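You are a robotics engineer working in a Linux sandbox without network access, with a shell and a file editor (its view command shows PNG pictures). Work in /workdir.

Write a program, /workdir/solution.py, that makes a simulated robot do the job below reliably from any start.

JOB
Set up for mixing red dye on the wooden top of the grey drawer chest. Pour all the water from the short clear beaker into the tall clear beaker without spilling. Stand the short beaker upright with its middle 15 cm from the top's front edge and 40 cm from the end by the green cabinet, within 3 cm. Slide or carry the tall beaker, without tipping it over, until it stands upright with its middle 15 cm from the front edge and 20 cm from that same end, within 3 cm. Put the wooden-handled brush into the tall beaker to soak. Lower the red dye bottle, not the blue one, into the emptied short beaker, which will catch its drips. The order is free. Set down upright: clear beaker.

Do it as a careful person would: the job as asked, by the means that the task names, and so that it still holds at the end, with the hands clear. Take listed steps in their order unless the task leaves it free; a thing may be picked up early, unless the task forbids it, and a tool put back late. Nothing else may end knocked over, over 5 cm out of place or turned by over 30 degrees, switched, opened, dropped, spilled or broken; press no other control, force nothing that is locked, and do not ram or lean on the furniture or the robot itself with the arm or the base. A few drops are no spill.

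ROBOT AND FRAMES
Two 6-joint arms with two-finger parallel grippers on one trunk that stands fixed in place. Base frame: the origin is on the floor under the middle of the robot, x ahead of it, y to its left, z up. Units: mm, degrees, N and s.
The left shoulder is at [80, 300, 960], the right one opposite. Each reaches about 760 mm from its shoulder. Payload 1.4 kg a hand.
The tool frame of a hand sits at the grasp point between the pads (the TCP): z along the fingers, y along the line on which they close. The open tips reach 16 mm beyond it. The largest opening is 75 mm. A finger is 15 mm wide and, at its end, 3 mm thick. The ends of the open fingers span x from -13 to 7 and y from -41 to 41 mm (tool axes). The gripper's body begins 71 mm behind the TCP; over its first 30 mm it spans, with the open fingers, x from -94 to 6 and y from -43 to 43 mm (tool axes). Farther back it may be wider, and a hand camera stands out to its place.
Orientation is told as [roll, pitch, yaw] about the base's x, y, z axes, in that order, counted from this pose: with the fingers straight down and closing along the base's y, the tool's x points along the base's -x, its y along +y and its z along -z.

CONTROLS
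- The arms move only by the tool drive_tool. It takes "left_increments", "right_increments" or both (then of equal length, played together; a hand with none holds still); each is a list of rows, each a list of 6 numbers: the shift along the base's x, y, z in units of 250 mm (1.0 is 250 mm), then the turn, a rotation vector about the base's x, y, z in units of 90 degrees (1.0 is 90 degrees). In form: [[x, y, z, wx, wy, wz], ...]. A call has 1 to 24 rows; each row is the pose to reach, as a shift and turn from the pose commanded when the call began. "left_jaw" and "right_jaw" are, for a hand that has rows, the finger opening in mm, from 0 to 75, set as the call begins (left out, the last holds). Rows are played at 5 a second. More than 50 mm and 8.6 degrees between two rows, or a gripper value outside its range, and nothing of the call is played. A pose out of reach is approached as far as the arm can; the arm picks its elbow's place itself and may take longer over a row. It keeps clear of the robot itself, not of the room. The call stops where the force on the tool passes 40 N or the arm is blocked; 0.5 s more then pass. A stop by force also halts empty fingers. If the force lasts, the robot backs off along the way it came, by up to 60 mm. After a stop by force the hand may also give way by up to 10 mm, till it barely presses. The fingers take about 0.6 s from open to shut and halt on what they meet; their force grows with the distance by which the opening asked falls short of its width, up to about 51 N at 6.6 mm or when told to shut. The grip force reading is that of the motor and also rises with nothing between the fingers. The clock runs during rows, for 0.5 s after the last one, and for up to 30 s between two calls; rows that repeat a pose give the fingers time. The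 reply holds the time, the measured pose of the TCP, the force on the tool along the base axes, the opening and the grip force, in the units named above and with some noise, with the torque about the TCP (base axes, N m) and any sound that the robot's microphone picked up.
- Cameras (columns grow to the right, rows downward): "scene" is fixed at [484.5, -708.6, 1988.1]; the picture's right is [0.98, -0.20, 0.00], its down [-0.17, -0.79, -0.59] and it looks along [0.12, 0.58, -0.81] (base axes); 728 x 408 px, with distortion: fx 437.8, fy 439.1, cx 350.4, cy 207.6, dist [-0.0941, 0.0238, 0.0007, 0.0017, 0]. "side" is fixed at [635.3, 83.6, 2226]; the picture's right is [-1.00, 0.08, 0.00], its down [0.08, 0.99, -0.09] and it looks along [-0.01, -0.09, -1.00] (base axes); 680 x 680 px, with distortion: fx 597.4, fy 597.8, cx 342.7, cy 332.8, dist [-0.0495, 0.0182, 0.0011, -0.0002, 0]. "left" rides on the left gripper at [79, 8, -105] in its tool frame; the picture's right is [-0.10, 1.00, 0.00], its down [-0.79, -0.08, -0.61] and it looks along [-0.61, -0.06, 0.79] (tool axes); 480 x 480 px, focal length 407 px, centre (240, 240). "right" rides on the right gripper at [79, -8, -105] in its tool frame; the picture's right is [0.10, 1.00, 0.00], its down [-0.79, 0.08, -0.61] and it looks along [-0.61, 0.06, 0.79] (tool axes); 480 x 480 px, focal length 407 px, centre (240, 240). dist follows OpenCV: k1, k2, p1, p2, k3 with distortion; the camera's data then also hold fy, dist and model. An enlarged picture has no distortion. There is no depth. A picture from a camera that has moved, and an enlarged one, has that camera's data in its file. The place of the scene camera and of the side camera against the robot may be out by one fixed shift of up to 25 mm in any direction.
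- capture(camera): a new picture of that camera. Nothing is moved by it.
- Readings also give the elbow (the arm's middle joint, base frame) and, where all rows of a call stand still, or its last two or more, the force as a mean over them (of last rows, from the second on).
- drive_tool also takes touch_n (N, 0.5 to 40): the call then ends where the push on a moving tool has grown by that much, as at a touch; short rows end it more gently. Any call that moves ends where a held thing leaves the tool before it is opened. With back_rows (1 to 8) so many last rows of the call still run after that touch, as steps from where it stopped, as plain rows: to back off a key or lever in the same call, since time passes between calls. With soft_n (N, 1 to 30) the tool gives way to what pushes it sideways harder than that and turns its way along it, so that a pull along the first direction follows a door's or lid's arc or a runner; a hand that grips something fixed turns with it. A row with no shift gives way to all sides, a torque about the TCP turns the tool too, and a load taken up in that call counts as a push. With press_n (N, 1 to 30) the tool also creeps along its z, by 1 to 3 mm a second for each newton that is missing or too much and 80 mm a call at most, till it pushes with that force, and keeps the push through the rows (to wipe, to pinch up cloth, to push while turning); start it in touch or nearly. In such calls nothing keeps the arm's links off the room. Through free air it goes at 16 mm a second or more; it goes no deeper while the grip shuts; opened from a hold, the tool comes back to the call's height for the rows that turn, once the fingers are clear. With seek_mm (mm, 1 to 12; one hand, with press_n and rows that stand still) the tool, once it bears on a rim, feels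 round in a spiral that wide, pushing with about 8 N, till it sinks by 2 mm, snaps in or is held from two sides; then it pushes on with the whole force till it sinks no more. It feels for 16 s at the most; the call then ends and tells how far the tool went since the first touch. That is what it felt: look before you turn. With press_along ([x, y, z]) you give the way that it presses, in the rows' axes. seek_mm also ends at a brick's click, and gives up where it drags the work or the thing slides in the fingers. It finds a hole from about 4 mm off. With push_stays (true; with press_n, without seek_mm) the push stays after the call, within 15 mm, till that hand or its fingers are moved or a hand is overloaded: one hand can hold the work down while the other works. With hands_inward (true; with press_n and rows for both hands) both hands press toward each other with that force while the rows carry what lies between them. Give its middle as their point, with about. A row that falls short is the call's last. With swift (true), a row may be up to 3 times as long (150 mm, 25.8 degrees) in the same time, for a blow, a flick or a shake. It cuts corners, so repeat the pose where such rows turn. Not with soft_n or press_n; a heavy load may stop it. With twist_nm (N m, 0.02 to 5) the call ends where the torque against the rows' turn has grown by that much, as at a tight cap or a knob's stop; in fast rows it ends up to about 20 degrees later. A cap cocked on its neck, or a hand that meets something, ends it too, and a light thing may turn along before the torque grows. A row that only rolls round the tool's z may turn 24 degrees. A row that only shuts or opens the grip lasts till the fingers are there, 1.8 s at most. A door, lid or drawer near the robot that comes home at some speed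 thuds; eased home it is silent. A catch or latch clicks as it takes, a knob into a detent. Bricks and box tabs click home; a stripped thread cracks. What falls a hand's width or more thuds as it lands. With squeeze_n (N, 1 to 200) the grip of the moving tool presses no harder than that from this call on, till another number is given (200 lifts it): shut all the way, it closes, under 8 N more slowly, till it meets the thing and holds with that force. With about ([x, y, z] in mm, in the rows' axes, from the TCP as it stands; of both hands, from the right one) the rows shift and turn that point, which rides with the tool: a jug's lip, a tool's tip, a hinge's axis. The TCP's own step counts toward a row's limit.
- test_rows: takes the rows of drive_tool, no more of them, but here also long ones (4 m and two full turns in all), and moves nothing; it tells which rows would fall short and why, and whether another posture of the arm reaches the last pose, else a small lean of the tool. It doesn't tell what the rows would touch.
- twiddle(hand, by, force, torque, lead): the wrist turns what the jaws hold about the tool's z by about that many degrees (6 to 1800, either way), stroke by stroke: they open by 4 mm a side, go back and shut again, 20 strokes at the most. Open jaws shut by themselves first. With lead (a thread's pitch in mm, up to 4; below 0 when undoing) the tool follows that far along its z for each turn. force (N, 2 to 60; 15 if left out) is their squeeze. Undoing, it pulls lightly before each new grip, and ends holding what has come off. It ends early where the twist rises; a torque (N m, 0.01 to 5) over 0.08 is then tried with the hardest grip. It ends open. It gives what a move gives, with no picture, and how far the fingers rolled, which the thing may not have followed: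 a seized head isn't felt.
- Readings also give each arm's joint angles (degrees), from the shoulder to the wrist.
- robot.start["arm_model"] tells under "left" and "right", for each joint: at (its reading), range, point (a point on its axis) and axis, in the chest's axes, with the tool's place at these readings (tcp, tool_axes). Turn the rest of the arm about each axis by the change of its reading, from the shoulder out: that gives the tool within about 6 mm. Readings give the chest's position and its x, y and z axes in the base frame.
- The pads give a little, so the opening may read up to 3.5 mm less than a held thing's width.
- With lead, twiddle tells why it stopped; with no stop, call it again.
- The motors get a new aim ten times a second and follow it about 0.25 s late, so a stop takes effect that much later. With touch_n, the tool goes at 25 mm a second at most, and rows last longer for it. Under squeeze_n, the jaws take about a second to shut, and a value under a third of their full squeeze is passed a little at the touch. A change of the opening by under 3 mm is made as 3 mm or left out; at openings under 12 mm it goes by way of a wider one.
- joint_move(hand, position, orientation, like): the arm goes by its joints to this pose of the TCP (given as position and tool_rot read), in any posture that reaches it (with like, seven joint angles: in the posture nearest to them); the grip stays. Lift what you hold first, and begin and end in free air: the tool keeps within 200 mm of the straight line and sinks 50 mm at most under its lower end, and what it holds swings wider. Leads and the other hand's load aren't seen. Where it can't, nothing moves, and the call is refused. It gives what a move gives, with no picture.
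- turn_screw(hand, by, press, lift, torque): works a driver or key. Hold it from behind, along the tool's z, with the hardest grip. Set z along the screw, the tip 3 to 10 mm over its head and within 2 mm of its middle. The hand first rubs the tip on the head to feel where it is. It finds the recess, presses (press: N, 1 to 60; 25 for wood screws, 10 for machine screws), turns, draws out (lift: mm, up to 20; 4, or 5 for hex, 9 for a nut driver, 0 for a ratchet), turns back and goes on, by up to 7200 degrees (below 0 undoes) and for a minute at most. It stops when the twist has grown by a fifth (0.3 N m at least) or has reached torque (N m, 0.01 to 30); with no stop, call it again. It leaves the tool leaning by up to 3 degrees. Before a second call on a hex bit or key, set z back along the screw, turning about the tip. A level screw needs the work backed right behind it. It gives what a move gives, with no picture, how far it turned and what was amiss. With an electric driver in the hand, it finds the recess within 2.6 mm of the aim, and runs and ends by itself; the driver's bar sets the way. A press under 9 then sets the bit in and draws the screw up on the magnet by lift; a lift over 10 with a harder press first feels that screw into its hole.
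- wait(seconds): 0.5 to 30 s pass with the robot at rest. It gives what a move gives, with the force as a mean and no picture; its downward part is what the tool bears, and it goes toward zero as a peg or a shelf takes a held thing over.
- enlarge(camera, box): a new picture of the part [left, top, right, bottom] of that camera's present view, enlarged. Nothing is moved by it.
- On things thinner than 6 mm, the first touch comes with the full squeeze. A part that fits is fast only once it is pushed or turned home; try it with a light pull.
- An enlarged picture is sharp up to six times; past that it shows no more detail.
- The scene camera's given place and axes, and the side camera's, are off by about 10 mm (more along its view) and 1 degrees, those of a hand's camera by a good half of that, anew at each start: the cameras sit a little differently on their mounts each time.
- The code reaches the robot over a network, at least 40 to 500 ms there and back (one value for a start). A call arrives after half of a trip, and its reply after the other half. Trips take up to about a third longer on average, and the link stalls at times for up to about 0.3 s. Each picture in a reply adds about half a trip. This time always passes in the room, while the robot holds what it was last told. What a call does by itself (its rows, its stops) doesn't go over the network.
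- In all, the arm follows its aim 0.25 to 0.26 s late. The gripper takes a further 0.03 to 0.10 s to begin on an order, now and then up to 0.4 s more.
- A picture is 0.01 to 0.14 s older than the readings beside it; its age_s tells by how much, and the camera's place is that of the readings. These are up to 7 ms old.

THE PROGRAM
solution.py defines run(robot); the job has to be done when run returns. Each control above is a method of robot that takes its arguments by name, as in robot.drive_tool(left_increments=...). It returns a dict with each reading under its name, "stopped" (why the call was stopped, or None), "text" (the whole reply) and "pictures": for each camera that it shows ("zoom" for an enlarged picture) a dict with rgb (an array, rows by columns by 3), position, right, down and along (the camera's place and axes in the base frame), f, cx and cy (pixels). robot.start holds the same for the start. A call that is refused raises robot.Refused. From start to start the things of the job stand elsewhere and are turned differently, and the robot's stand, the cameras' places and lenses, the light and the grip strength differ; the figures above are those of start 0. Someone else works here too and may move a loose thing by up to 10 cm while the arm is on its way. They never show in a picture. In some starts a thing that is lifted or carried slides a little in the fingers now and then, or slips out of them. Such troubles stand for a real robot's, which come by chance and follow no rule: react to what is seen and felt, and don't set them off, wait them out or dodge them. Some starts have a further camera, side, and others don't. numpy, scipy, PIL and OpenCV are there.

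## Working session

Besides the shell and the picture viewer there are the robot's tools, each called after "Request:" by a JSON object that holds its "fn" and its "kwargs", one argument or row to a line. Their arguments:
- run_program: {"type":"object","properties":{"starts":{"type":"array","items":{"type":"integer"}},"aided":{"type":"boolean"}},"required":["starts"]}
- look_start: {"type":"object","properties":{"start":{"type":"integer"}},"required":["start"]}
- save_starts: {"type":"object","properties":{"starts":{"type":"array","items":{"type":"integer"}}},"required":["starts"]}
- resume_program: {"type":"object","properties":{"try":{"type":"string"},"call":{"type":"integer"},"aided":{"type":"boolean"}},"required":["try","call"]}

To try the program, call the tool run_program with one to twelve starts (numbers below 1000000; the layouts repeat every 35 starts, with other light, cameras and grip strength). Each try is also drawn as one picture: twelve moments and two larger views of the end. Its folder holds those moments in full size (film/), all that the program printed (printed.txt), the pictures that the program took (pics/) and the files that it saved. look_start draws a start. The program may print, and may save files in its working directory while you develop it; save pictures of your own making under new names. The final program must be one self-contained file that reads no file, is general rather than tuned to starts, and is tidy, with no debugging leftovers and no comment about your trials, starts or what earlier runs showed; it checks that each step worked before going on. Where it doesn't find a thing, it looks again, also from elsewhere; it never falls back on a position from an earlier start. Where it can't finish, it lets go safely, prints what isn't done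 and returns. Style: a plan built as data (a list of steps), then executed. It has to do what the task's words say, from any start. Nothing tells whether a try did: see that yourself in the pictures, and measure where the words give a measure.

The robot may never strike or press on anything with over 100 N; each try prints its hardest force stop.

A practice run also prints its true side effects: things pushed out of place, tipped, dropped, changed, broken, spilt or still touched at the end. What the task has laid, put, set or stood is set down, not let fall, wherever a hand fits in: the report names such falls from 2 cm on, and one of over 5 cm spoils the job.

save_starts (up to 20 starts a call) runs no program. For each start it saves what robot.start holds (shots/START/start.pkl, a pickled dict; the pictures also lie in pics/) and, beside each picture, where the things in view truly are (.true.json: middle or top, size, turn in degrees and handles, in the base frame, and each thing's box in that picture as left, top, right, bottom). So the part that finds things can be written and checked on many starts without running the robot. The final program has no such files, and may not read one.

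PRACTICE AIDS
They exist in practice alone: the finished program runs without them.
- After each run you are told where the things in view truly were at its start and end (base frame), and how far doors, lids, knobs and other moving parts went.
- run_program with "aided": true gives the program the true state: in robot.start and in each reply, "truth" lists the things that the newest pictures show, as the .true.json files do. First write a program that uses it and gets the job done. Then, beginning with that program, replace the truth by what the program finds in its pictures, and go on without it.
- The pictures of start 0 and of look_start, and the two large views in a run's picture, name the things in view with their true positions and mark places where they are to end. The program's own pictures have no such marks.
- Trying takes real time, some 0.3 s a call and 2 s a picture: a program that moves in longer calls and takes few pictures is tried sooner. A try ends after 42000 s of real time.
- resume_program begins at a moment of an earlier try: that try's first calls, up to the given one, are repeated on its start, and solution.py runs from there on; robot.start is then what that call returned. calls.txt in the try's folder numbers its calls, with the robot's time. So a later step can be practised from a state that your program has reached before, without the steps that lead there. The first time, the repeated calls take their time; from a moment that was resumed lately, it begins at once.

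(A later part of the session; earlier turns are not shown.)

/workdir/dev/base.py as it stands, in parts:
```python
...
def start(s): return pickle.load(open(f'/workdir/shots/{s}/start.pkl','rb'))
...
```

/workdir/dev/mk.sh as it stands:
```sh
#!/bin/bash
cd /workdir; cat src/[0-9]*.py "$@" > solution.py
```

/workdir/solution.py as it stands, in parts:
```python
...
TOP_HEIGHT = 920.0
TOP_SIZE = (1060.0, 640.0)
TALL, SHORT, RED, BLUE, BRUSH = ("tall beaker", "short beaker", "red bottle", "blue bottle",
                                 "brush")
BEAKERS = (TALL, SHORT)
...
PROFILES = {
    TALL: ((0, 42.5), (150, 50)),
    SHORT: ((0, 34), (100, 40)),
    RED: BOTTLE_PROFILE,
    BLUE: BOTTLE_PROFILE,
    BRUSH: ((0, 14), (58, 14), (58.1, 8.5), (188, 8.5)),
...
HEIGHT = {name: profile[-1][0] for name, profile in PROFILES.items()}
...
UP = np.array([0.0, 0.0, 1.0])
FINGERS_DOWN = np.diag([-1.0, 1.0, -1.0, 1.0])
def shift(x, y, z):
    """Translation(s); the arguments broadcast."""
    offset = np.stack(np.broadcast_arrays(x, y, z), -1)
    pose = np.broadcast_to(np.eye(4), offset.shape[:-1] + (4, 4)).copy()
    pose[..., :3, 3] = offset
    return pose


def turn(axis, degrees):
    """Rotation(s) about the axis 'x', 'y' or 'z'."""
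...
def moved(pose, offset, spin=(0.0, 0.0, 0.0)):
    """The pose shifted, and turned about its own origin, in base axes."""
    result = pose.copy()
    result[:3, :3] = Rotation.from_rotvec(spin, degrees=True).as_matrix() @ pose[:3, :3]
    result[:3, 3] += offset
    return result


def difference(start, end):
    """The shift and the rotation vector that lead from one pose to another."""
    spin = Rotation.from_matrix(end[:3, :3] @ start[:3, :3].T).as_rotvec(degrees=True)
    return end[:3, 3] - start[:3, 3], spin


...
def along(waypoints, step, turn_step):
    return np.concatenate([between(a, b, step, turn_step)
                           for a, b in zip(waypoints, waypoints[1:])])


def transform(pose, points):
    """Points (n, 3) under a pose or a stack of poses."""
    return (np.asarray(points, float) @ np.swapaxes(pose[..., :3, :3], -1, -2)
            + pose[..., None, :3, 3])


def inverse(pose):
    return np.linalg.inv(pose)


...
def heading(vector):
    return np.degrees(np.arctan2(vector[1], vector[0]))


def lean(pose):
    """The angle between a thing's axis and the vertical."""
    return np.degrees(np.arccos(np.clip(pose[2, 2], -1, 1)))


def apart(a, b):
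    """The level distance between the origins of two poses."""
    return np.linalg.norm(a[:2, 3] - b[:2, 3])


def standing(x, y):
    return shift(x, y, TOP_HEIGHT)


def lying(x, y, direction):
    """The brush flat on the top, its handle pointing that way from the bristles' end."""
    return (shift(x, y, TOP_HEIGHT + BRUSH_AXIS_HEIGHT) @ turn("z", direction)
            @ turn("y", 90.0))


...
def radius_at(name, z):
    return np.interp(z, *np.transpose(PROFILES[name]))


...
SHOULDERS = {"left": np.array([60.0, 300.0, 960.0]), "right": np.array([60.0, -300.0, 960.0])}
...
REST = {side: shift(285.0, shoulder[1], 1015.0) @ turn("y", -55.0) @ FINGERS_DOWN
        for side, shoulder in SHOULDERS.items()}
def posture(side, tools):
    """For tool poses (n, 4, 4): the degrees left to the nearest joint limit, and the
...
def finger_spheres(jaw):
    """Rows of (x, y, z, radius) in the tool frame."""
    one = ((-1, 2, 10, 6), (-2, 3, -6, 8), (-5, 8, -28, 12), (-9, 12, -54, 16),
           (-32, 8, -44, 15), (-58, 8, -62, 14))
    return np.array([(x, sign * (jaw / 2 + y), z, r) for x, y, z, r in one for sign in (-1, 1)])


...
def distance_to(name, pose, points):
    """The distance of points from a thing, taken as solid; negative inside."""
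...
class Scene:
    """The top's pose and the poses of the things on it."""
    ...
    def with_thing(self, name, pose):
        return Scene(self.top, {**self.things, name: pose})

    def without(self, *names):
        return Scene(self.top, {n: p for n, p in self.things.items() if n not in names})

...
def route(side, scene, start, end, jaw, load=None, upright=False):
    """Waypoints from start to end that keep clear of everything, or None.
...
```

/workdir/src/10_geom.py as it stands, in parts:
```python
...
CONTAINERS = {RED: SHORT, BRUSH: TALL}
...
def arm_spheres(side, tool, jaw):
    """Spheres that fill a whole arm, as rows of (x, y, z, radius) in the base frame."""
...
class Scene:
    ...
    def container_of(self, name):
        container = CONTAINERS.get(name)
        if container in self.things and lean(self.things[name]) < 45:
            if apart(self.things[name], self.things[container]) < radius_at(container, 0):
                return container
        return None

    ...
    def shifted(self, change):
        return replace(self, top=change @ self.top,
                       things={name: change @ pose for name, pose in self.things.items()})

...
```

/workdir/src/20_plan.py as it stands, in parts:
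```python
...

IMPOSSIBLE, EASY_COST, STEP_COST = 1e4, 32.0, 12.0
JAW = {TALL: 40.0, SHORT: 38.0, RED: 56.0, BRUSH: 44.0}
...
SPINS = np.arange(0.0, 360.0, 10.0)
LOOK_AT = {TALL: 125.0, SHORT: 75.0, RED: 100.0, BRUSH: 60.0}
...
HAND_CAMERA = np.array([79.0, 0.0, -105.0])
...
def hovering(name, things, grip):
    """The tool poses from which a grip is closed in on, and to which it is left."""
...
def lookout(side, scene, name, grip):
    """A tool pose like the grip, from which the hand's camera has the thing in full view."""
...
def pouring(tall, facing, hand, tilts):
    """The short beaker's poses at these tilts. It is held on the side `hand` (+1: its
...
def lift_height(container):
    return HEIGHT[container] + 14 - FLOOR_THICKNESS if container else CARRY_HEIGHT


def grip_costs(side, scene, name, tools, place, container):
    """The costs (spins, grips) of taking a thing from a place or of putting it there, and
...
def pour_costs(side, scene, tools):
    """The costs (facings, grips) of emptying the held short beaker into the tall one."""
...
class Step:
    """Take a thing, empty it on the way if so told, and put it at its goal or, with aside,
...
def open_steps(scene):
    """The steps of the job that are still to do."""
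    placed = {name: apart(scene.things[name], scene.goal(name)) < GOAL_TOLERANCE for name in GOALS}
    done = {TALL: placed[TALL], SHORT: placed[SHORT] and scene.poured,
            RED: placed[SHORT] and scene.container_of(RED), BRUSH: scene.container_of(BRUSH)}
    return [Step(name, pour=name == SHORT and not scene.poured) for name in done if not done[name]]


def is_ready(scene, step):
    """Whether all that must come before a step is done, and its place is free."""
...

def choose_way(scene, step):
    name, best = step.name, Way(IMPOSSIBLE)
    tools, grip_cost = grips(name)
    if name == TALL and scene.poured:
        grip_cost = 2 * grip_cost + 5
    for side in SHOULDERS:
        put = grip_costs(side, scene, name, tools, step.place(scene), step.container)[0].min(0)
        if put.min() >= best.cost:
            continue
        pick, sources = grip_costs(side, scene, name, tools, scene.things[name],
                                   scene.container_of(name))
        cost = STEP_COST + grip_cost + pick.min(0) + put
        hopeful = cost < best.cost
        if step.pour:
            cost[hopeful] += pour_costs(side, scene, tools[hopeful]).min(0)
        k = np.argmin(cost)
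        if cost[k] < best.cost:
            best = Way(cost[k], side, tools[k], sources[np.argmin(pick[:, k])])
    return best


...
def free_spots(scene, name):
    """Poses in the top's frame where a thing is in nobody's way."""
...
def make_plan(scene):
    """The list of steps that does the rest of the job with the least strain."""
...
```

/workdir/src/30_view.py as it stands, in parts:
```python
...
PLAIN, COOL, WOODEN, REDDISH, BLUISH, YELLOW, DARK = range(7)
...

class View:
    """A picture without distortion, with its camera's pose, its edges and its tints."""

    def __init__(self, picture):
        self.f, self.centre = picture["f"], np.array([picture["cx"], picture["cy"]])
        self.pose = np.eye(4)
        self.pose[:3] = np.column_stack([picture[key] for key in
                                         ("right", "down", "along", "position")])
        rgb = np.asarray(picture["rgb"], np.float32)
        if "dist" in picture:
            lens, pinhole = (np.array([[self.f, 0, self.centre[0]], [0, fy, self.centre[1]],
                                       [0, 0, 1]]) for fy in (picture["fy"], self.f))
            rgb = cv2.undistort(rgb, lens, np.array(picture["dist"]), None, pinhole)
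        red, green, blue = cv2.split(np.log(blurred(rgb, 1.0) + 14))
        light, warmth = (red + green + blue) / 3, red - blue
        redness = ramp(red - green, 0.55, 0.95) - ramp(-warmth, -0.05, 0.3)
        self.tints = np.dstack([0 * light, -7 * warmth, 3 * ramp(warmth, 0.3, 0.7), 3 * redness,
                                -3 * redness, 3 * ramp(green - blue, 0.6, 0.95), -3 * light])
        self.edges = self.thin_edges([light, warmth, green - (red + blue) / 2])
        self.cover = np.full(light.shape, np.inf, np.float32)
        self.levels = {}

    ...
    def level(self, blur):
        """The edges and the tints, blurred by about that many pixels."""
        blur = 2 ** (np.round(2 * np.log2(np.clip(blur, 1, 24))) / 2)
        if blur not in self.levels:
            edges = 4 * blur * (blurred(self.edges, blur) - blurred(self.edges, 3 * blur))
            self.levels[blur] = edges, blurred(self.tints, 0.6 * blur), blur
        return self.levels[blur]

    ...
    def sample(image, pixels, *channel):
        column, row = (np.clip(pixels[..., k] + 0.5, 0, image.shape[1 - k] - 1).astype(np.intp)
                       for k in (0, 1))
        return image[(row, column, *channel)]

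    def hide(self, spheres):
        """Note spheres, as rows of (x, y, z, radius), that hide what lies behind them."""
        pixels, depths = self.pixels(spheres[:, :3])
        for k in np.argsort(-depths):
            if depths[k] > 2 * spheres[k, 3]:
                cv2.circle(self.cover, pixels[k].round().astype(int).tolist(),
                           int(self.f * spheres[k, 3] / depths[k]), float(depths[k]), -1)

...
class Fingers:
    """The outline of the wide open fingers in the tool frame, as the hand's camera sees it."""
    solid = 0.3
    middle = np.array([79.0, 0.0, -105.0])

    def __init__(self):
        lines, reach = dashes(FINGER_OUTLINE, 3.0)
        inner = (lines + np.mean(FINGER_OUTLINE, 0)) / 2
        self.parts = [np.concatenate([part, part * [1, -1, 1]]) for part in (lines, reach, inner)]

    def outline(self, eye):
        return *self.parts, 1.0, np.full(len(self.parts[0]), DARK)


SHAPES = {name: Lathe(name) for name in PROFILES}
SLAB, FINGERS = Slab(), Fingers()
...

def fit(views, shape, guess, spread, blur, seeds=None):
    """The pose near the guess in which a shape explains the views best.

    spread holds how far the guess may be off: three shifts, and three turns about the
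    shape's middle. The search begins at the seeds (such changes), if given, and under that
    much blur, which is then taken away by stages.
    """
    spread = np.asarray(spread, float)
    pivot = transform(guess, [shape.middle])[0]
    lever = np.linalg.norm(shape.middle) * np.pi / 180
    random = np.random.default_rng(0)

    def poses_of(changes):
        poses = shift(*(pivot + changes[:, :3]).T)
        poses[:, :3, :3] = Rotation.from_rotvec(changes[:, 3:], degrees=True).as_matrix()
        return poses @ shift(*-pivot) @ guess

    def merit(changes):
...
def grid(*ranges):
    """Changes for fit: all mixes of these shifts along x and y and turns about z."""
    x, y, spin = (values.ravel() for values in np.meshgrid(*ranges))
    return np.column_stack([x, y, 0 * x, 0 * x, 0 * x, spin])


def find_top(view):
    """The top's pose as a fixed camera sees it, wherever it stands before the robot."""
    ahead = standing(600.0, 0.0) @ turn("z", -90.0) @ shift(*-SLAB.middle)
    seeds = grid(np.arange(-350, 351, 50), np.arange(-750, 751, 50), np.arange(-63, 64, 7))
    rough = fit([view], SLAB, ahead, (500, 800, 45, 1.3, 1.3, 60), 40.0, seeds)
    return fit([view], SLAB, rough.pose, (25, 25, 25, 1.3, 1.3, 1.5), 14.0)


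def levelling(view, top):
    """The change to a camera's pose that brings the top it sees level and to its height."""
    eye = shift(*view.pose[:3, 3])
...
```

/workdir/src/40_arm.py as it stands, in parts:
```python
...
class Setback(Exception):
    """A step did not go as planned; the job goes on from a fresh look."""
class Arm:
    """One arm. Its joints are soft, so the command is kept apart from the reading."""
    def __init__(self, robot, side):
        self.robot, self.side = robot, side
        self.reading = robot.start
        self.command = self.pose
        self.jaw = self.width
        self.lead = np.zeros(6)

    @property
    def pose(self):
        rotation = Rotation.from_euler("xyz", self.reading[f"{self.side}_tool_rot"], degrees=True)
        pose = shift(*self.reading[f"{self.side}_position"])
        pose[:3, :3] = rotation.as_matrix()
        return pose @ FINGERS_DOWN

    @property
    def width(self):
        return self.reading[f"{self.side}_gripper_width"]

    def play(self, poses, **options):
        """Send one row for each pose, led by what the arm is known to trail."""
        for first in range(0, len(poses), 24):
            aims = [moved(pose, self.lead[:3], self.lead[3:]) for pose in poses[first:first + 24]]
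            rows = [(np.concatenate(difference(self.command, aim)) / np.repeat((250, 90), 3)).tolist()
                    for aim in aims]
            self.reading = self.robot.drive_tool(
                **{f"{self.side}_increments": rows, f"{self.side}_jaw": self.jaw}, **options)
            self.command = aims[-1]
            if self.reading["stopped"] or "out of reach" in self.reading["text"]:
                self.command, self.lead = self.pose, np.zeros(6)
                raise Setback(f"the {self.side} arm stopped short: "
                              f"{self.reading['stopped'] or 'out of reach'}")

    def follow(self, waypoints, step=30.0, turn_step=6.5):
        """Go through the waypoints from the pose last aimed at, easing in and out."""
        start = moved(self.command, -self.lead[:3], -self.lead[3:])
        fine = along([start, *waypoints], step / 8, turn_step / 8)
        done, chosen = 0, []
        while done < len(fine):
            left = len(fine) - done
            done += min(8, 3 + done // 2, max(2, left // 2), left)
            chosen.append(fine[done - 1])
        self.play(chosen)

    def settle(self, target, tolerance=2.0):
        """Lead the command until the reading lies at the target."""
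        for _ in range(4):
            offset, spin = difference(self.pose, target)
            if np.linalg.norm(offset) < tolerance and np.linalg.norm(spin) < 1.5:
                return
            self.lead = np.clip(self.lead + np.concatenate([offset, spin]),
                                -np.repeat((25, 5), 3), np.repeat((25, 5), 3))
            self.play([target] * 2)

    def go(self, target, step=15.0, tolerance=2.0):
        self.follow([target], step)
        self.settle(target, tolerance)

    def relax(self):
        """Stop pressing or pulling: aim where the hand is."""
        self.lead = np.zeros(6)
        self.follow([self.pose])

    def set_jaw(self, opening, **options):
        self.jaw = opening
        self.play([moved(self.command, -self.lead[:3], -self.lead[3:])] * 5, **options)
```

```bash
cd /workdir && python3 - <<'EOF'
s=open('src/20_plan.py').read()
s=s.replace("1e4, 32.0, 12.0","1e4, 21.0, 12.0")
s=s.replace("def choose_way(scene, step):","def choose_way(scene, step, sides=tuple(SHOULDERS)):").replace("    for side in SHOULDERS:\n        put =","    for side in sides:\n        put =")
open('src/20_plan.py','w').write(s)

s=open('src/30_view.py').read()
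s=s.replace("def fit(views, shape, guess, spread, blur, seeds=None):","def fit(views, shape, guess, spread, blur, seeds=None, pivot=None):")
s=s.replace('''and three turns about the
    shape's middle. The search''','''and three turns about the
    pivot or the shape's middle. The search''')
s=s.replace("    pivot = transform(guess, [shape.middle])[0]\n","    pivot = transform(guess, [shape.middle])[0] if pivot is None else pivot\n")
s=s.replace("    middle = np.array([79.0, 0.0, -105.0])\n","    middle = HAND_CAMERA\n")
s=s.replace('''        self.pose = np.eye(4)
        self.pose[:3] = np.column_stack([picture[key] for key in
                                         ("right", "down", "along", "position")])
''','''        self.pose = camera_pose(picture)
''')
s=s.replace('''            lens, pinhole = (np.array([[self.f, 0, self.centre[0]], [0, fy, self.centre[1]],
                                       [0, 0, 1]]) for fy in (picture["fy"], self.f))
            rgb = cv2.undistort(rgb, lens, np.array(picture["dist"]), None, pinhole)
''','''            rgb = cv2.undistort(rgb, *lens(picture), None, lens({**picture, "fy": self.f})[0])
''')
s=s.replace('''class View:''','''def camera_pose(picture):
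    pose = np.eye(4)
    pose[:3] = np.column_stack([picture[key] for key in ("right", "down", "along", "position")])
    return pose


def lens(picture):
    """The camera matrix and the distortion, as OpenCV takes them."""
    matrix = np.array([[picture["f"], 0, picture["cx"]],
                       [0, picture.get("fy", picture["f"]), picture["cy"]], [0, 0, 1]])
    return matrix, np.array(picture.get("dist", np.zeros(5)), float)


class View:''')
s+='''

def search(views, scene, name):
    """Look for a thing all over the top, first near where it was last seen."""
    spots = transform(scene.top, grid(np.arange(-40, TOP_SIZE[0], 12),
                                      np.arange(-40, TOP_SIZE[1], 12), [0])[:, :3])
    for other in BEAKERS:
        if other in scene.things and other not in (name, CONTAINERS.get(name)):
            spots = spots[distance_to(other, scene.things[other], spots) > 0]
    known = name in scene.things
    around = scene.things[name][:3, 3] if known else transform(scene.top, [SLAB.middle])[0]
    guess, spins = standing(*around[:2]), np.zeros(len(spots))
    if name == BRUSH:
        yellow = sum(view.sample(view.level(2)[1], view.pixels(spots + 12 * UP)[0], YELLOW)
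                     for view in views)
        spots = np.repeat(spots[np.argsort(-yellow)[:40]], 60, axis=0)
        guess, spins = lying(*around[:2], 0.0), np.tile(np.arange(-180.0, 180, 6), 40)
        spots += 77 * turn("z", spins)[:, :3, 0]
    middle = transform(guess, [SHAPES[name].middle])[0]
    seeds = np.column_stack([(spots - middle)[:, :2], np.zeros((len(spots), 3)), spins])
    far = 200.0 if known else 2000.0
    return fit(views, SHAPES[name], guess, (far, far, 0, 0, 0, 1000 * (name == BRUSH)), 6.0, seeds)


class Eyes:
    """The cameras, with what has been learnt about how they really sit."""

    def __init__(self, robot, arms):
        self.robot, self.arms = robot, arms
        self.pictures = robot.start["pictures"]
        self.corrections = {}
        self.mounts = {side: inverse(arm.pose) @ camera_pose(self.pictures[side])
                       for side, arm in arms.items()}

    def hand_view(self, arm):
        view = View(self.robot.capture(camera=arm.side)["pictures"][arm.side])
        view.pose = arm.pose @ self.mounts[arm.side]
        fingers = finger_spheres(arm.width)
        view.hide(np.column_stack([transform(arm.pose, fingers[:, :3]), fingers[:, 3]]))
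        return view

    def finger_view(self, arm):
        """A hand camera's view in the tool frame, with the fingers not masked."""
        view = View(self.robot.capture(camera=arm.side)["pictures"][arm.side])
        view.pose = self.mounts[arm.side]
        return view

    def tie_to_fingers(self, arm, views):
        """Correct a hand camera's mount by where it sees the open fingers."""
        fingers = fit(views, FINGERS, np.eye(4), (5, 4, 7, 0.4, 0.4, 0.4), 3.0)
        if fingers.match > 0.4:
            self.mounts[arm.side] = inverse(fingers.pose) @ self.mounts[arm.side]

    def hide_arms(self, view):
        view.hide(np.concatenate([arm_spheres(side, arm.pose, arm.width)
                                  for side, arm in self.arms.items()]))
        return view

    def tie_to_top(self):
        """Correct the fixed cameras by where they see the top. Gives its pose, or None."""
        seen = {}
        for camera in {"scene", "side"} & set(self.pictures):
            view = self.hide_arms(View(self.robot.capture(camera=camera)["pictures"][camera]))
            top = find_top(view)
            if top.match > 0.68 and top.in_sight > 0.5:
                seen[camera] = top.pose, levelling(view, top.pose) @ top.pose
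        if not seen:
            return None
        mean = np.mean([level for _, level in seen.values()], axis=0)
        top = standing(*mean[:2, 3]) @ turn("z", heading(mean[:, 0]))
        self.corrections = {camera: top @ inverse(pose) for camera, (pose, _) in sorted(seen.items())}
        return top

    def fixed_views(self, points):
        """Pictures of these points from the fixed cameras, enlarged as far as they fit."""
        views = []
        for camera, correction in self.corrections.items():
            picture = self.pictures[camera]
            local = transform(inverse(correction @ camera_pose(picture)), points)
            pixels = cv2.projectPoints(local, np.zeros(3), np.zeros(3), *lens(picture))[0][:, 0]
            low, high = np.clip([pixels.min(0), pixels.max(0)], 0, picture["rgb"].shape[1::-1])
            if (high - low).min() > 30:
                reply = self.robot.enlarge(camera=camera, box=[int(x) for x in (*low, *high)])
                view = View(reply["pictures"]["zoom"])
                view.pose = correction @ view.pose
                views.append(self.hide_arms(view))
        return views

    def shift_all(self, change):
        self.corrections = {camera: change @ correction
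                            for camera, correction in self.corrections.items()}
'''
open('src/30_view.py','w').write(s)

s=open('src/40_arm.py').read()
s=s.replace('''        self.lead = np.zeros(6)

    @property
    def pose''','''        self.lead = np.zeros(6)
        self.load = None  # what it holds: (name, the thing's pose in the tool frame)
        self.way_out = None  # while the fingers are round a thing: the pose to back off to

    @property
    def aim(self):
        """The pose last aimed at."""
        return moved(self.command, -self.lead[:3], -self.lead[3:])

    @property
    def pose''')
s=s.replace('''        start = moved(self.command, -self.lead[:3], -self.lead[3:])
        fine = along([start, *waypoints]''','''        fine = along([self.aim, *waypoints]''')
s=s.replace("self.play([moved(self.command, -self.lead[:3], -self.lead[3:])] * 5, **options)","self.play([self.aim] * 5)").replace("def set_jaw(self, opening, **options)","def set_jaw(self, opening)").replace("def play(self, poses, **options)","def play(self, poses)").replace(", **options)",")")
a=s.index('    def settle('); b=s.index('    def go(')
s=s[:a]+'''    def adapt(self, share=1.0):
        """Lead the command by that share of what the reading still trails."""
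        most = np.repeat((45, 9), 3)
        change = share * np.concatenate(difference(self.pose, self.aim))
        lead = np.clip(self.lead + np.clip(change, -most * 0.7, most * 0.7), -most, most)
        aim, self.lead = self.aim, lead
        self.play([aim] * 2)

    def settle(self, tolerance=2.0):
        """Lead the command until the reading lies at the aim."""
        for _ in range(4):
            offset, spin = difference(self.pose, self.aim)
            if np.linalg.norm(offset) < tolerance and np.linalg.norm(spin) < 1.5:
                return
            self.adapt()

'''+s[b:]
s=s.replace("        self.settle(target, tolerance)\n","        self.settle(tolerance)\n")
a=s.index('    def relax('); b=s.index('    def set_jaw(')
s=s[:a]+'''    def tare(self):
        """Count the lead from here, so that it tells what a load adds."""
        self.command, self.lead = self.aim, np.zeros(6)

    def unload(self, target):
        """Sink to a target while the lead is taken away, so that the top takes the load.
        Then stop pressing: aim where the hand is."""
        self.tare_off()

'''.replace("        self.tare_off()\n","        self.lead = np.zeros(6)\n        self.follow([target], 6.0, 1.5)\n        self.follow([self.pose])\n")+s[b:]
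open('src/40_arm.py','w').write(s)
EOF
cat > src/60_job.py <<'EOF'


# ---------------------------------------------------------------------------- the work

HELD_WIDTHS = {TALL: (2.5, 17), SHORT: (2.5, 17), RED: (19, 32), BRUSH: (11, 23)}
SURE = {TALL: 0.42, SHORT: 0.42, RED: 0.3, BLUE: 0.25, BRUSH: 0.3}
POUR_STAGES = (15, 30, 45, 60, 75, 90, 104)

# Other places for the hands, which uncover the top or look down on it.
VANTAGES = [{side: shift(x, np.sign(shoulder[1]) * y, z) @ turn("z", np.sign(shoulder[1]) * yaw)
             @ turn("y", -pitch) @ FINGERS_DOWN for side, shoulder in SHOULDERS.items()}
            for x, y, z, yaw, pitch in ((215, 450, 1200, 45, 55), (300, 230, 1190, -15, 25))]


def box_corners(low, high):
    return np.stack(np.meshgrid(*zip(low, high)), -1).reshape(-1, 3)


class Job:
    def __init__(self, robot):
        self.robot = robot
        self.arms = {side: Arm(robot, side) for side in SHOULDERS}
        self.eyes = Eyes(robot, self.arms)
        self.scene = None

    # Looking

    def wake(self):
        """Raise the hands to rest, and learn how their cameras sit."""
        for side, arm in self.arms.items():
            arm.jaw, views = 75.0, []
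            for pose in (moved(arm.pose, UP * max(1030 - arm.pose[2, 3], 5)), REST[side]):
                arm.follow([pose])
                views.append(self.eyes.finger_view(arm))
            self.eyes.tie_to_fingers(arm, views)

    def views_of_top(self):
        corners = box_corners((-50, -60, 0), (*TOP_SIZE, 160))
        return self.eyes.fixed_views(transform(self.scene.top, corners))

    def survey(self, views, names):
        """Search the views for these things. Gives the names of those not found."""
        missing = []
        for name in names:
            sighting = search(views, self.scene, name)
            if sighting.match > SURE[name] and sighting.in_sight > 0.4:
                self.scene.things[name] = sighting.pose
            elif not (name in self.scene.things and self.scene.container_of(name)):
                missing.append(name)
        return missing

    def take_stock(self):
        """Find the top and all things, with the hands at rest or, if need be, elsewhere."""
        missing = list(PROFILES)
        for vantage in [None, *VANTAGES]:
            for side, pose in (vantage or {}).items():
                arm = self.arms[side]
                arm.follow([moved(arm.aim, UP * (1190 - arm.aim[2, 3])), pose])
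            if self.scene is None:
                top = self.eyes.tie_to_top()
                self.scene = None if top is None else Scene(top, {}, doubt=20.0)
            if self.scene:
                missing = self.survey(self.views_of_top(), missing)
                if missing and vantage:
                    for arm in self.arms.values():
                        missing = self.survey([self.eyes.hand_view(arm)], missing)
            if not missing:
                break
        if vantage:
            for side, arm in self.arms.items():
                arm.follow([moved(REST[side], 150 * UP), REST[side]])
        missing = [name for name in missing if name != BLUE]
        if missing:
            raise Setback("not found: " + ", ".join(missing))

    def confirm(self, views, load=None):
        """Check that what these views show of the things stands where it stood."""
        for name, pose in self.scene.without(load).things.items():
            if self.scene.container_of(name):
                continue
            sighting = fit(views, SHAPES[name], pose, (5, 5, 0, 0, 0, 0), 3.0)
            if sighting.in_sight > 0.5:
                if sighting.match < 0.6 * SURE[name]:
                    raise Setback(f"the {name} is no longer where it stood")
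                self.scene = self.scene.with_thing(name, sighting.pose)

    def realign(self, offset):
        """Shift all that the fixed cameras tell, so that it agrees with the arm at work."""
        change = shift(offset[0], offset[1], 0.0)
        self.eyes.shift_all(change)
        self.scene = replace(self.scene.shifted(change), doubt=0.0)
        return change

    def sight(self, arm, name, guess, spread):
        """A thing's pose as the hand's camera sees it, within about spread of the guess."""
        turns = np.full(3, 0.8 + spread / 12) * (1, 1, 1 + 2 * (name == BRUSH))
        sighting = fit([self.eyes.hand_view(arm)], SHAPES[name], guess,
                       (spread, spread, min(spread, 7), *turns), 2 + spread / 4)
        if sighting.match < 0.8 * SURE[name] or sighting.in_sight < 0.12:
            raise Setback(f"the hand's camera does not see the {name} where it stood")
        return sighting.pose

    def check_hold(self, arm):
        """Check that the load is still held, and see how it now lies in the fingers."""
        name, held = arm.load
        if not HELD_WIDTHS[name][0] < arm.width < HELD_WIDTHS[name][1]:
            raise Setback(f"the {name} is not in the fingers")
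        sighting = fit([self.eyes.hand_view(arm)], SHAPES[name], arm.pose @ held,
                       (4, 4, 4, 4, 4, 4), 5.0, pivot=arm.pose[:3, 3])
        if sighting.match > 0.8 * SURE[name]:
            arm.load = name, inverse(arm.pose) @ sighting.pose

    def check_load(self, arm):
        """See with the fixed cameras where the load truly hangs among the other things."""
        self.check_hold(arm)
        name, held = arm.load
        pose = arm.pose @ held
        corners = box_corners(pose[:3, 3] * (1, 1, 0) + (-150, -150, TOP_HEIGHT),
                              pose[:3, 3] + (150, 150, HEIGHT[name]))
        views = self.eyes.fixed_views(corners)
        sighting = fit(views, SHAPES[name], pose, (9, 9, 3, 2, 2, 2), 4.0, pivot=arm.pose[:3, 3])
        axis = np.linspace(15, HEIGHT[name] - 15, 6)
        for view in views:
            view.hide(np.column_stack([transform(pose, np.outer(axis, UP)), radius_at(name, axis)]))
        self.confirm(views, name)
        if sighting.match > SURE[name] and sighting.in_sight > 0.3:
            change = self.realign((arm.pose - sighting.pose @ inverse(held))[:2, 3])
            arm.load = name, inverse(arm.pose) @ change @ sighting.pose

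    # Handling

    def travel(self, arm, target):
        name = arm.load[0] if arm.load else None
        way = route(arm.side, self.scene.without(name), arm.aim, target,
                    arm.width if name else arm.jaw, arm.load, upright=name not in (None, BRUSH))
        if way is None:
            raise Setback(f"the {arm.side} arm finds no free way")
        arm.follow(way[1:], 18.0 if name else 30.0)

    def choose(self, step, sides):
        way = choose_way(self.scene, step, sides)
        if way.cost >= IMPOSSIBLE or not is_ready(self.scene, step):
            raise Setback(f"no way to {step}")
        return way

    def pick(self, step):
        """Look at the thing, close in, grip and lift it. Gives the arm that holds it."""
        name = step.name
        way = self.choose(step, SHOULDERS)
        arm, container = self.arms[way.side], self.scene.container_of(name)
        arm.jaw = JAW[name]
        self.travel(arm, lookout(arm.side, self.scene, name, way.source @ way.grip))
        self.confirm(self.views_of_top())
        seen = self.sight(arm, name, self.scene.things[name], 10 + self.scene.doubt / 2)
        aim = [(0, 0, LOOK_AT[name])]
        self.realign((transform(seen, aim) - transform(self.scene.things[name], aim))[0])
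        way = self.choose(step, [arm.side])
        source = seen @ inverse(self.scene.things[name]) @ way.source
        self.travel(arm, hovering(name, source, way.grip))
        arm.settle()
        source = self.sight(arm, name, source, 4)
        arm.way_out = hovering(name, source, way.grip)
        arm.follow([arm.way_out, source @ way.grip], 8.0)
        arm.settle()
        arm.tare()
        arm.set_jaw(0.0)
        if not HELD_WIDTHS[name][0] < arm.width < HELD_WIDTHS[name][1]:
            raise Setback(f"the fingers missed the {name}")
        arm.load, arm.way_out = (name, inverse(way.grip)), None
        arm.go(moved(arm.aim, UP * lift_height(container)), 8.0, 4.0)
        self.check_hold(arm)
        return arm

    def pour(self, arm):
        """Tilt the short beaker over the tall one, stage by stage, until it has run dry."""
        def tools(tilts):
            return (pouring(self.scene.things[TALL], facing, hand, np.array(tilts, float))
                    @ inverse(arm.load[1]))

        grip = inverse(arm.load[1])
        cost = pour_costs(arm.side, self.scene, grip[None])[:, 0]
        if cost.min() >= IMPOSSIBLE:
            raise Setback("no way to pour with this grip")
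        facing, hand = SPINS[np.argmin(cost)], np.sign(grip[1, 3])
        self.travel(arm, tools(0))
        arm.settle(4.0)
        self.check_load(arm)
        reached = [0]
        try:
            for tilt in POUR_STAGES:
                arm.follow(tools([reached[-1], tilt]), 10.0, 4.0 if tilt <= 30 else 2.2)
                reached.append(tilt)
                arm.adapt(0.7)
                if tilt in (30, 45, 90):
                    self.check_hold(arm)
            self.robot.wait(seconds=3)
            self.check_hold(arm)
            if lean(arm.pose @ arm.load[1]) < 94:
                raise Setback("the short beaker did not tilt far enough to run dry")
            self.scene.poured = True
        finally:
            if arm.width > HELD_WIDTHS[SHORT][0]:
                arm.follow(tools(reached[::-1]), 18.0, 5.0)

    def put(self, arm, step):
        """Carry the load over its place, lower it, let go and back off."""
        def down(height):
            return shift(0.0, 0.0, height) @ step.place(self.scene) @ spin @ inverse(arm.load[1])

        name, place = step.name, step.place(self.scene)
        cost, poses = grip_costs(arm.side, self.scene, name, inverse(arm.load[1])[None], place,
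                                 step.container)
        if cost.min() >= IMPOSSIBLE:
            raise Setback(f"no way to {step} with this grip")
        spin, height = inverse(place) @ poses[np.argmin(cost)], lift_height(step.container)
        self.travel(arm, down(height + 10))
        arm.go(down(height), 6.0, 3.0)
        self.check_load(arm)
        arm.go(down(height - 4), 6.0)
        if step.container:
            arm.follow([down(height - 45)], 6.0)
            if (arm.pose - arm.aim)[2, 3] > 20:
                arm.follow([down(height + 10)], 8.0)
                raise Setback(f"the {name} met the rim of the {step.container}")
        arm.go(down(10.0), 8.0, 3.0)
        arm.unload(down(-7.0))
        grip = inverse(arm.load[1])
        self.scene = self.scene.with_thing(name, step.place(self.scene))
        arm.load, arm.way_out = None, hovering(name, arm.pose @ arm.load[1], grip)
        self.let_go(arm, JAW[name])

    def let_go(self, arm, opening):
        arm.set_jaw(opening)
        way_out, arm.way_out = arm.way_out, None
        arm.follow([way_out], 8.0)

    def park(self, arm):
        if np.linalg.norm((arm.aim - REST[arm.side])[:3, 3]) > 20:
            self.travel(arm, REST[arm.side])

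    def perform(self, step):
        """Do one step of the plan and check that it worked."""
        arm = self.pick(step)
        if step.pour:
            self.pour(arm)
        self.put(arm, step)
        self.park(arm)
        self.take_stock()
        if step.aside is None and step.name in [other.name for other in open_steps(self.scene)]:
            raise Setback(f"the {step.name} did not end at its place")

    def set_down(self, arm):
        """Put the load on the nearest free spot that suits the grip."""
        name, held = arm.load
        steps = [Step(name, aside=spot) for spot in free_spots(self.scene, name)]
        self.put(arm, min(steps, key=lambda step: (
            apart(step.place(self.scene), arm.pose @ held) / 10
            + grip_costs(arm.side, self.scene, name, inverse(held)[None],
                         step.place(self.scene), None)[0].min())))

    def recover(self):
        """Empty the hands safely and bring them to rest."""
        if self.scene is None:
            return
        for arm in self.arms.values():
            if arm.way_out is not None:
                self.let_go(arm, max(arm.jaw, 40.0))
            if arm.load and arm.width < HELD_WIDTHS[arm.load[0]][0]:
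                name, fallen = arm.load[0], arm.pose @ arm.load[1]
                self.scene.things[name] = (lying(*fallen[:2, 3], heading(fallen[:, 2]))
                                           if name == BRUSH else standing(*fallen[:2, 3]))
                arm.load = None
                arm.follow([moved(arm.aim, 40 * UP - 20 * arm.aim[:3, 2])], 12.0)
        held = [arm.load[0] for arm in self.arms.values() if arm.load]
        self.survey(self.views_of_top(), [name for name in PROFILES if name not in held])
        for arm in self.arms.values():
            if arm.load:
                self.set_down(arm)
            self.park(arm)


def run(robot):
    job = Job(robot)
    job.wake()
    troubled = False
    for _ in range(12):
        try:
            if troubled:
                job.recover()
            job.take_stock()
            plan = make_plan(job.scene)
            print("Plan:", "; ".join(map(str, plan)))
            for step in plan:
                job.perform(step)
            troubled = False
            if not plan or not open_steps(job.scene):
                break
        except (Setback, robot.Refused) as setback:
            print("Setback:", setback)
            troubled = True
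    print("Not done:", "; ".join(map(str, open_steps(job.scene))))
EOF
cat > dev/log.py <<'EOF'


# ---- development logging
import pickle, sys, traceback
LOG=[]; CALLS=[0,0.0]; NO_SIDE=False
class _Proxy:
    def __init__(s,robot):
        s._r=robot; s.start=dict(robot.start); s.Refused=robot.Refused
        if NO_SIDE: s.start['pictures']={k:v for k,v in robot.start['pictures'].items() if k!='side'}
    def __getattr__(s,n):
        def call(**k):
            r=getattr(s._r,n)(**k); CALLS[0]+=1; CALLS[1]=r.get('clock',CALLS[1])
            for p in r.get('pictures',{}).values(): p['call']=CALLS[0]; p['cam']=k.get('camera'); p['truth']=r.get('truth')
            extra=[l for l in r['text'].split('\n') if not l.startswith(('left_','right_','chest','clock','left joints','right joints'))]
            if n=='drive_tool' and (r['stopped'] or extra): print('   !!',CALLS,r['stopped'],extra)
            return r
        return call
_vi=View.__init__
def _init(s,p): _vi(s,p); s.meta={k:v for k,v in p.items() if k!='rgb'}; s.hidden=[]
View.__init__=_init
_vh=View.hide
def _hide(s,sp): _vh(s,sp); s.hidden.append(sp)
View.hide=_hide
_fit=fit
def fit(views,shape,guess,spread,blur,seeds=None,pivot=None):
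    r=_fit(views,shape,guess,spread,blur,seeds,pivot); f=sys._getframe(1); who=f.f_code.co_name
    name=([n for n,s in SHAPES.items() if s is shape] or ['top' if shape is SLAB else 'fingers'])[0]
    LOG.append(dict(who=who,name=name,views=[(v.meta,v.pose.copy(),list(v.hidden)) for v in views],guess=guess,spread=spread,blur=blur,pivot=pivot,pose=r.pose,match=r.match,share=r.in_sight,t=CALLS[1],top=JOB[0].scene.top if JOB and JOB[0].scene else None))
    d=np.concatenate(difference(guess,r.pose)); d[:3]=transform(r.pose,[shape.middle])[0]-transform(guess,[shape.middle])[0]
    if who in('search','confirm'): print('      %d %s %s %.2f/%.2f d%.0f'%(len(LOG)-1,who,name[:5],r.match,r.in_sight,np.hypot(*d[:2])))
    else: print('    %d %s %s m %.2f/%.2f'%(len(LOG)-1,who,name,r.match,r.in_sight),d.round(1).tolist())
    return r
JOB=[]
def _wrap(cls,n,say):
    old=getattr(cls,n)
    def new(s,*a,**k):
        r=old(s,*a,**k); say(s,r,*a); return r
    setattr(cls,n,new)
def _arm(tag): return lambda s,r,*a: print('  %s %s t%.0f c%d'%(tag,s.side,CALLS[1],CALLS[0]),s.pose[:3,3].round().astype(int).tolist(),'err',np.concatenate(difference(s.aim,s.pose)).round().astype(int).tolist(),'lead',s.lead.round().astype(int).tolist(),'w',s.width)
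for _n in ('settle','unload','set_jaw'): _wrap(Arm,_n,_arm(_n))
_wrap(Job,'__init__',lambda s,r,*a:JOB.append(s))
_wrap(Job,'choose',lambda s,r,st,sides:print('== %s: %s pitch %.0f cost %.0f'%(st,r.side,lean(r.grip@FINGERS_DOWN),r.cost)))
_wrap(Job,'realign',lambda s,r,o:print('  realign',np.round(o[:2],1)))
_wrap(Job,'check_hold',lambda s,r,a:print('  hold: lean %.1f w %.1f tcp in thing'%(lean(a.pose@a.load[1]),a.width),inverse(a.load[1])[:3,3].round(1),'err',np.concatenate(difference(a.aim,a.pose)).round().astype(int).tolist()))
_run=run
def run(robot):
    try: _run(_Proxy(robot))
    except Exception: traceback.print_exc(file=sys.stdout)
    finally: pickle.dump(LOG,open('log.pkl','wb'))
    sc=JOB[0].scene
    if sc: print('END',{n[:5]:(inverse(sc.top)@p)[:2,3].round().tolist() for n,p in sc.things.items()},CALLS)
EOF
dev/mk.sh dev/log.py && python3 -c "
exec(open('solution.py').read())
for v in VANTAGES:
    for s,p in v.items():
        print(s,posture(s,along([REST[s],moved(REST[s],UP*175),p,moved(REST[s],150*UP)],10,5))[0].min().round(1))
"; cat src/40_arm.py | sed -n 20,200p
```

```text
left 16.8
right 16.8
left -16.9
right -16.9

    @property
    def aim(self):
        """The pose last aimed at."""
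        return moved(self.command, -self.lead[:3], -self.lead[3:])

    @property
    def pose(self):
        rotation = Rotation.from_euler("xyz", self.reading[f"{self.side}_tool_rot"], degrees=True)
        pose = shift(*self.reading[f"{self.side}_position"])
        pose[:3, :3] = rotation.as_matrix()
        return pose @ FINGERS_DOWN

    @property
    def width(self):
        return self.reading[f"{self.side}_gripper_width"]

    def play(self, poses):
        """Send one row for each pose, led by what the arm is known to trail."""
        for first in range(0, len(poses), 24):
            aims = [moved(pose, self.lead[:3], self.lead[3:]) for pose in poses[first:first + 24]]
            rows = [(np.concatenate(difference(self.command, aim)) / np.repeat((250, 90), 3)).tolist()
                    for aim in aims]
            self.reading = self.robot.drive_tool(
                **{f"{self.side}_increments": rows, f"{self.side}_jaw": self.jaw})
            self.command = aims[-1]
            if self.reading["stopped"] or "out of reach" in self.reading["text"]:
                self.command, self.lead = self.pose, np.zeros(6)
                raise Setback(f"the {self.side} arm stopped short: "
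                              f"{self.reading['stopped'] or 'out of reach'}")

    def follow(self, waypoints, step=30.0, turn_step=6.5):
        """Go through the waypoints from the pose last aimed at, easing in and out."""
        fine = along([self.aim, *waypoints], step / 8, turn_step / 8)
        done, chosen = 0, []
        while done < len(fine):
            left = len(fine) - done
            done += min(8, 3 + done // 2, max(2, left // 2), left)
            chosen.append(fine[done - 1])
        self.play(chosen)

    def adapt(self, share=1.0):
        """Lead the command by that share of what the reading still trails."""
        most = np.repeat((45, 9), 3)
        change = share * np.concatenate(difference(self.pose, self.aim))
        lead = np.clip(self.lead + np.clip(change, -most * 0.7, most * 0.7), -most, most)
        aim, self.lead = self.aim, lead
        self.play([aim] * 2)

    def settle(self, tolerance=2.0):
        """Lead the command until the reading lies at the aim."""
        for _ in range(4):
            offset, spin = difference(self.pose, self.aim)
            if np.linalg.norm(offset) < tolerance and np.linalg.norm(spin) < 1.5:
                return
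            self.adapt()

    def go(self, target, step=15.0, tolerance=2.0):
        self.follow([target], step)
        self.settle(tolerance)

    def tare(self):
        """Count the lead from here, so that it tells what a load adds."""
        self.command, self.lead = self.aim, np.zeros(6)

    def unload(self, target):
        """Sink to a target while the lead is taken away, so that the top takes the load.
        Then stop pressing: aim where the hand is."""
        self.lead = np.zeros(6)
        self.follow([target], 6.0, 1.5)
        self.follow([self.pose])

    def set_jaw(self, opening):
        self.jaw = opening
        self.play([self.aim] * 5)
```

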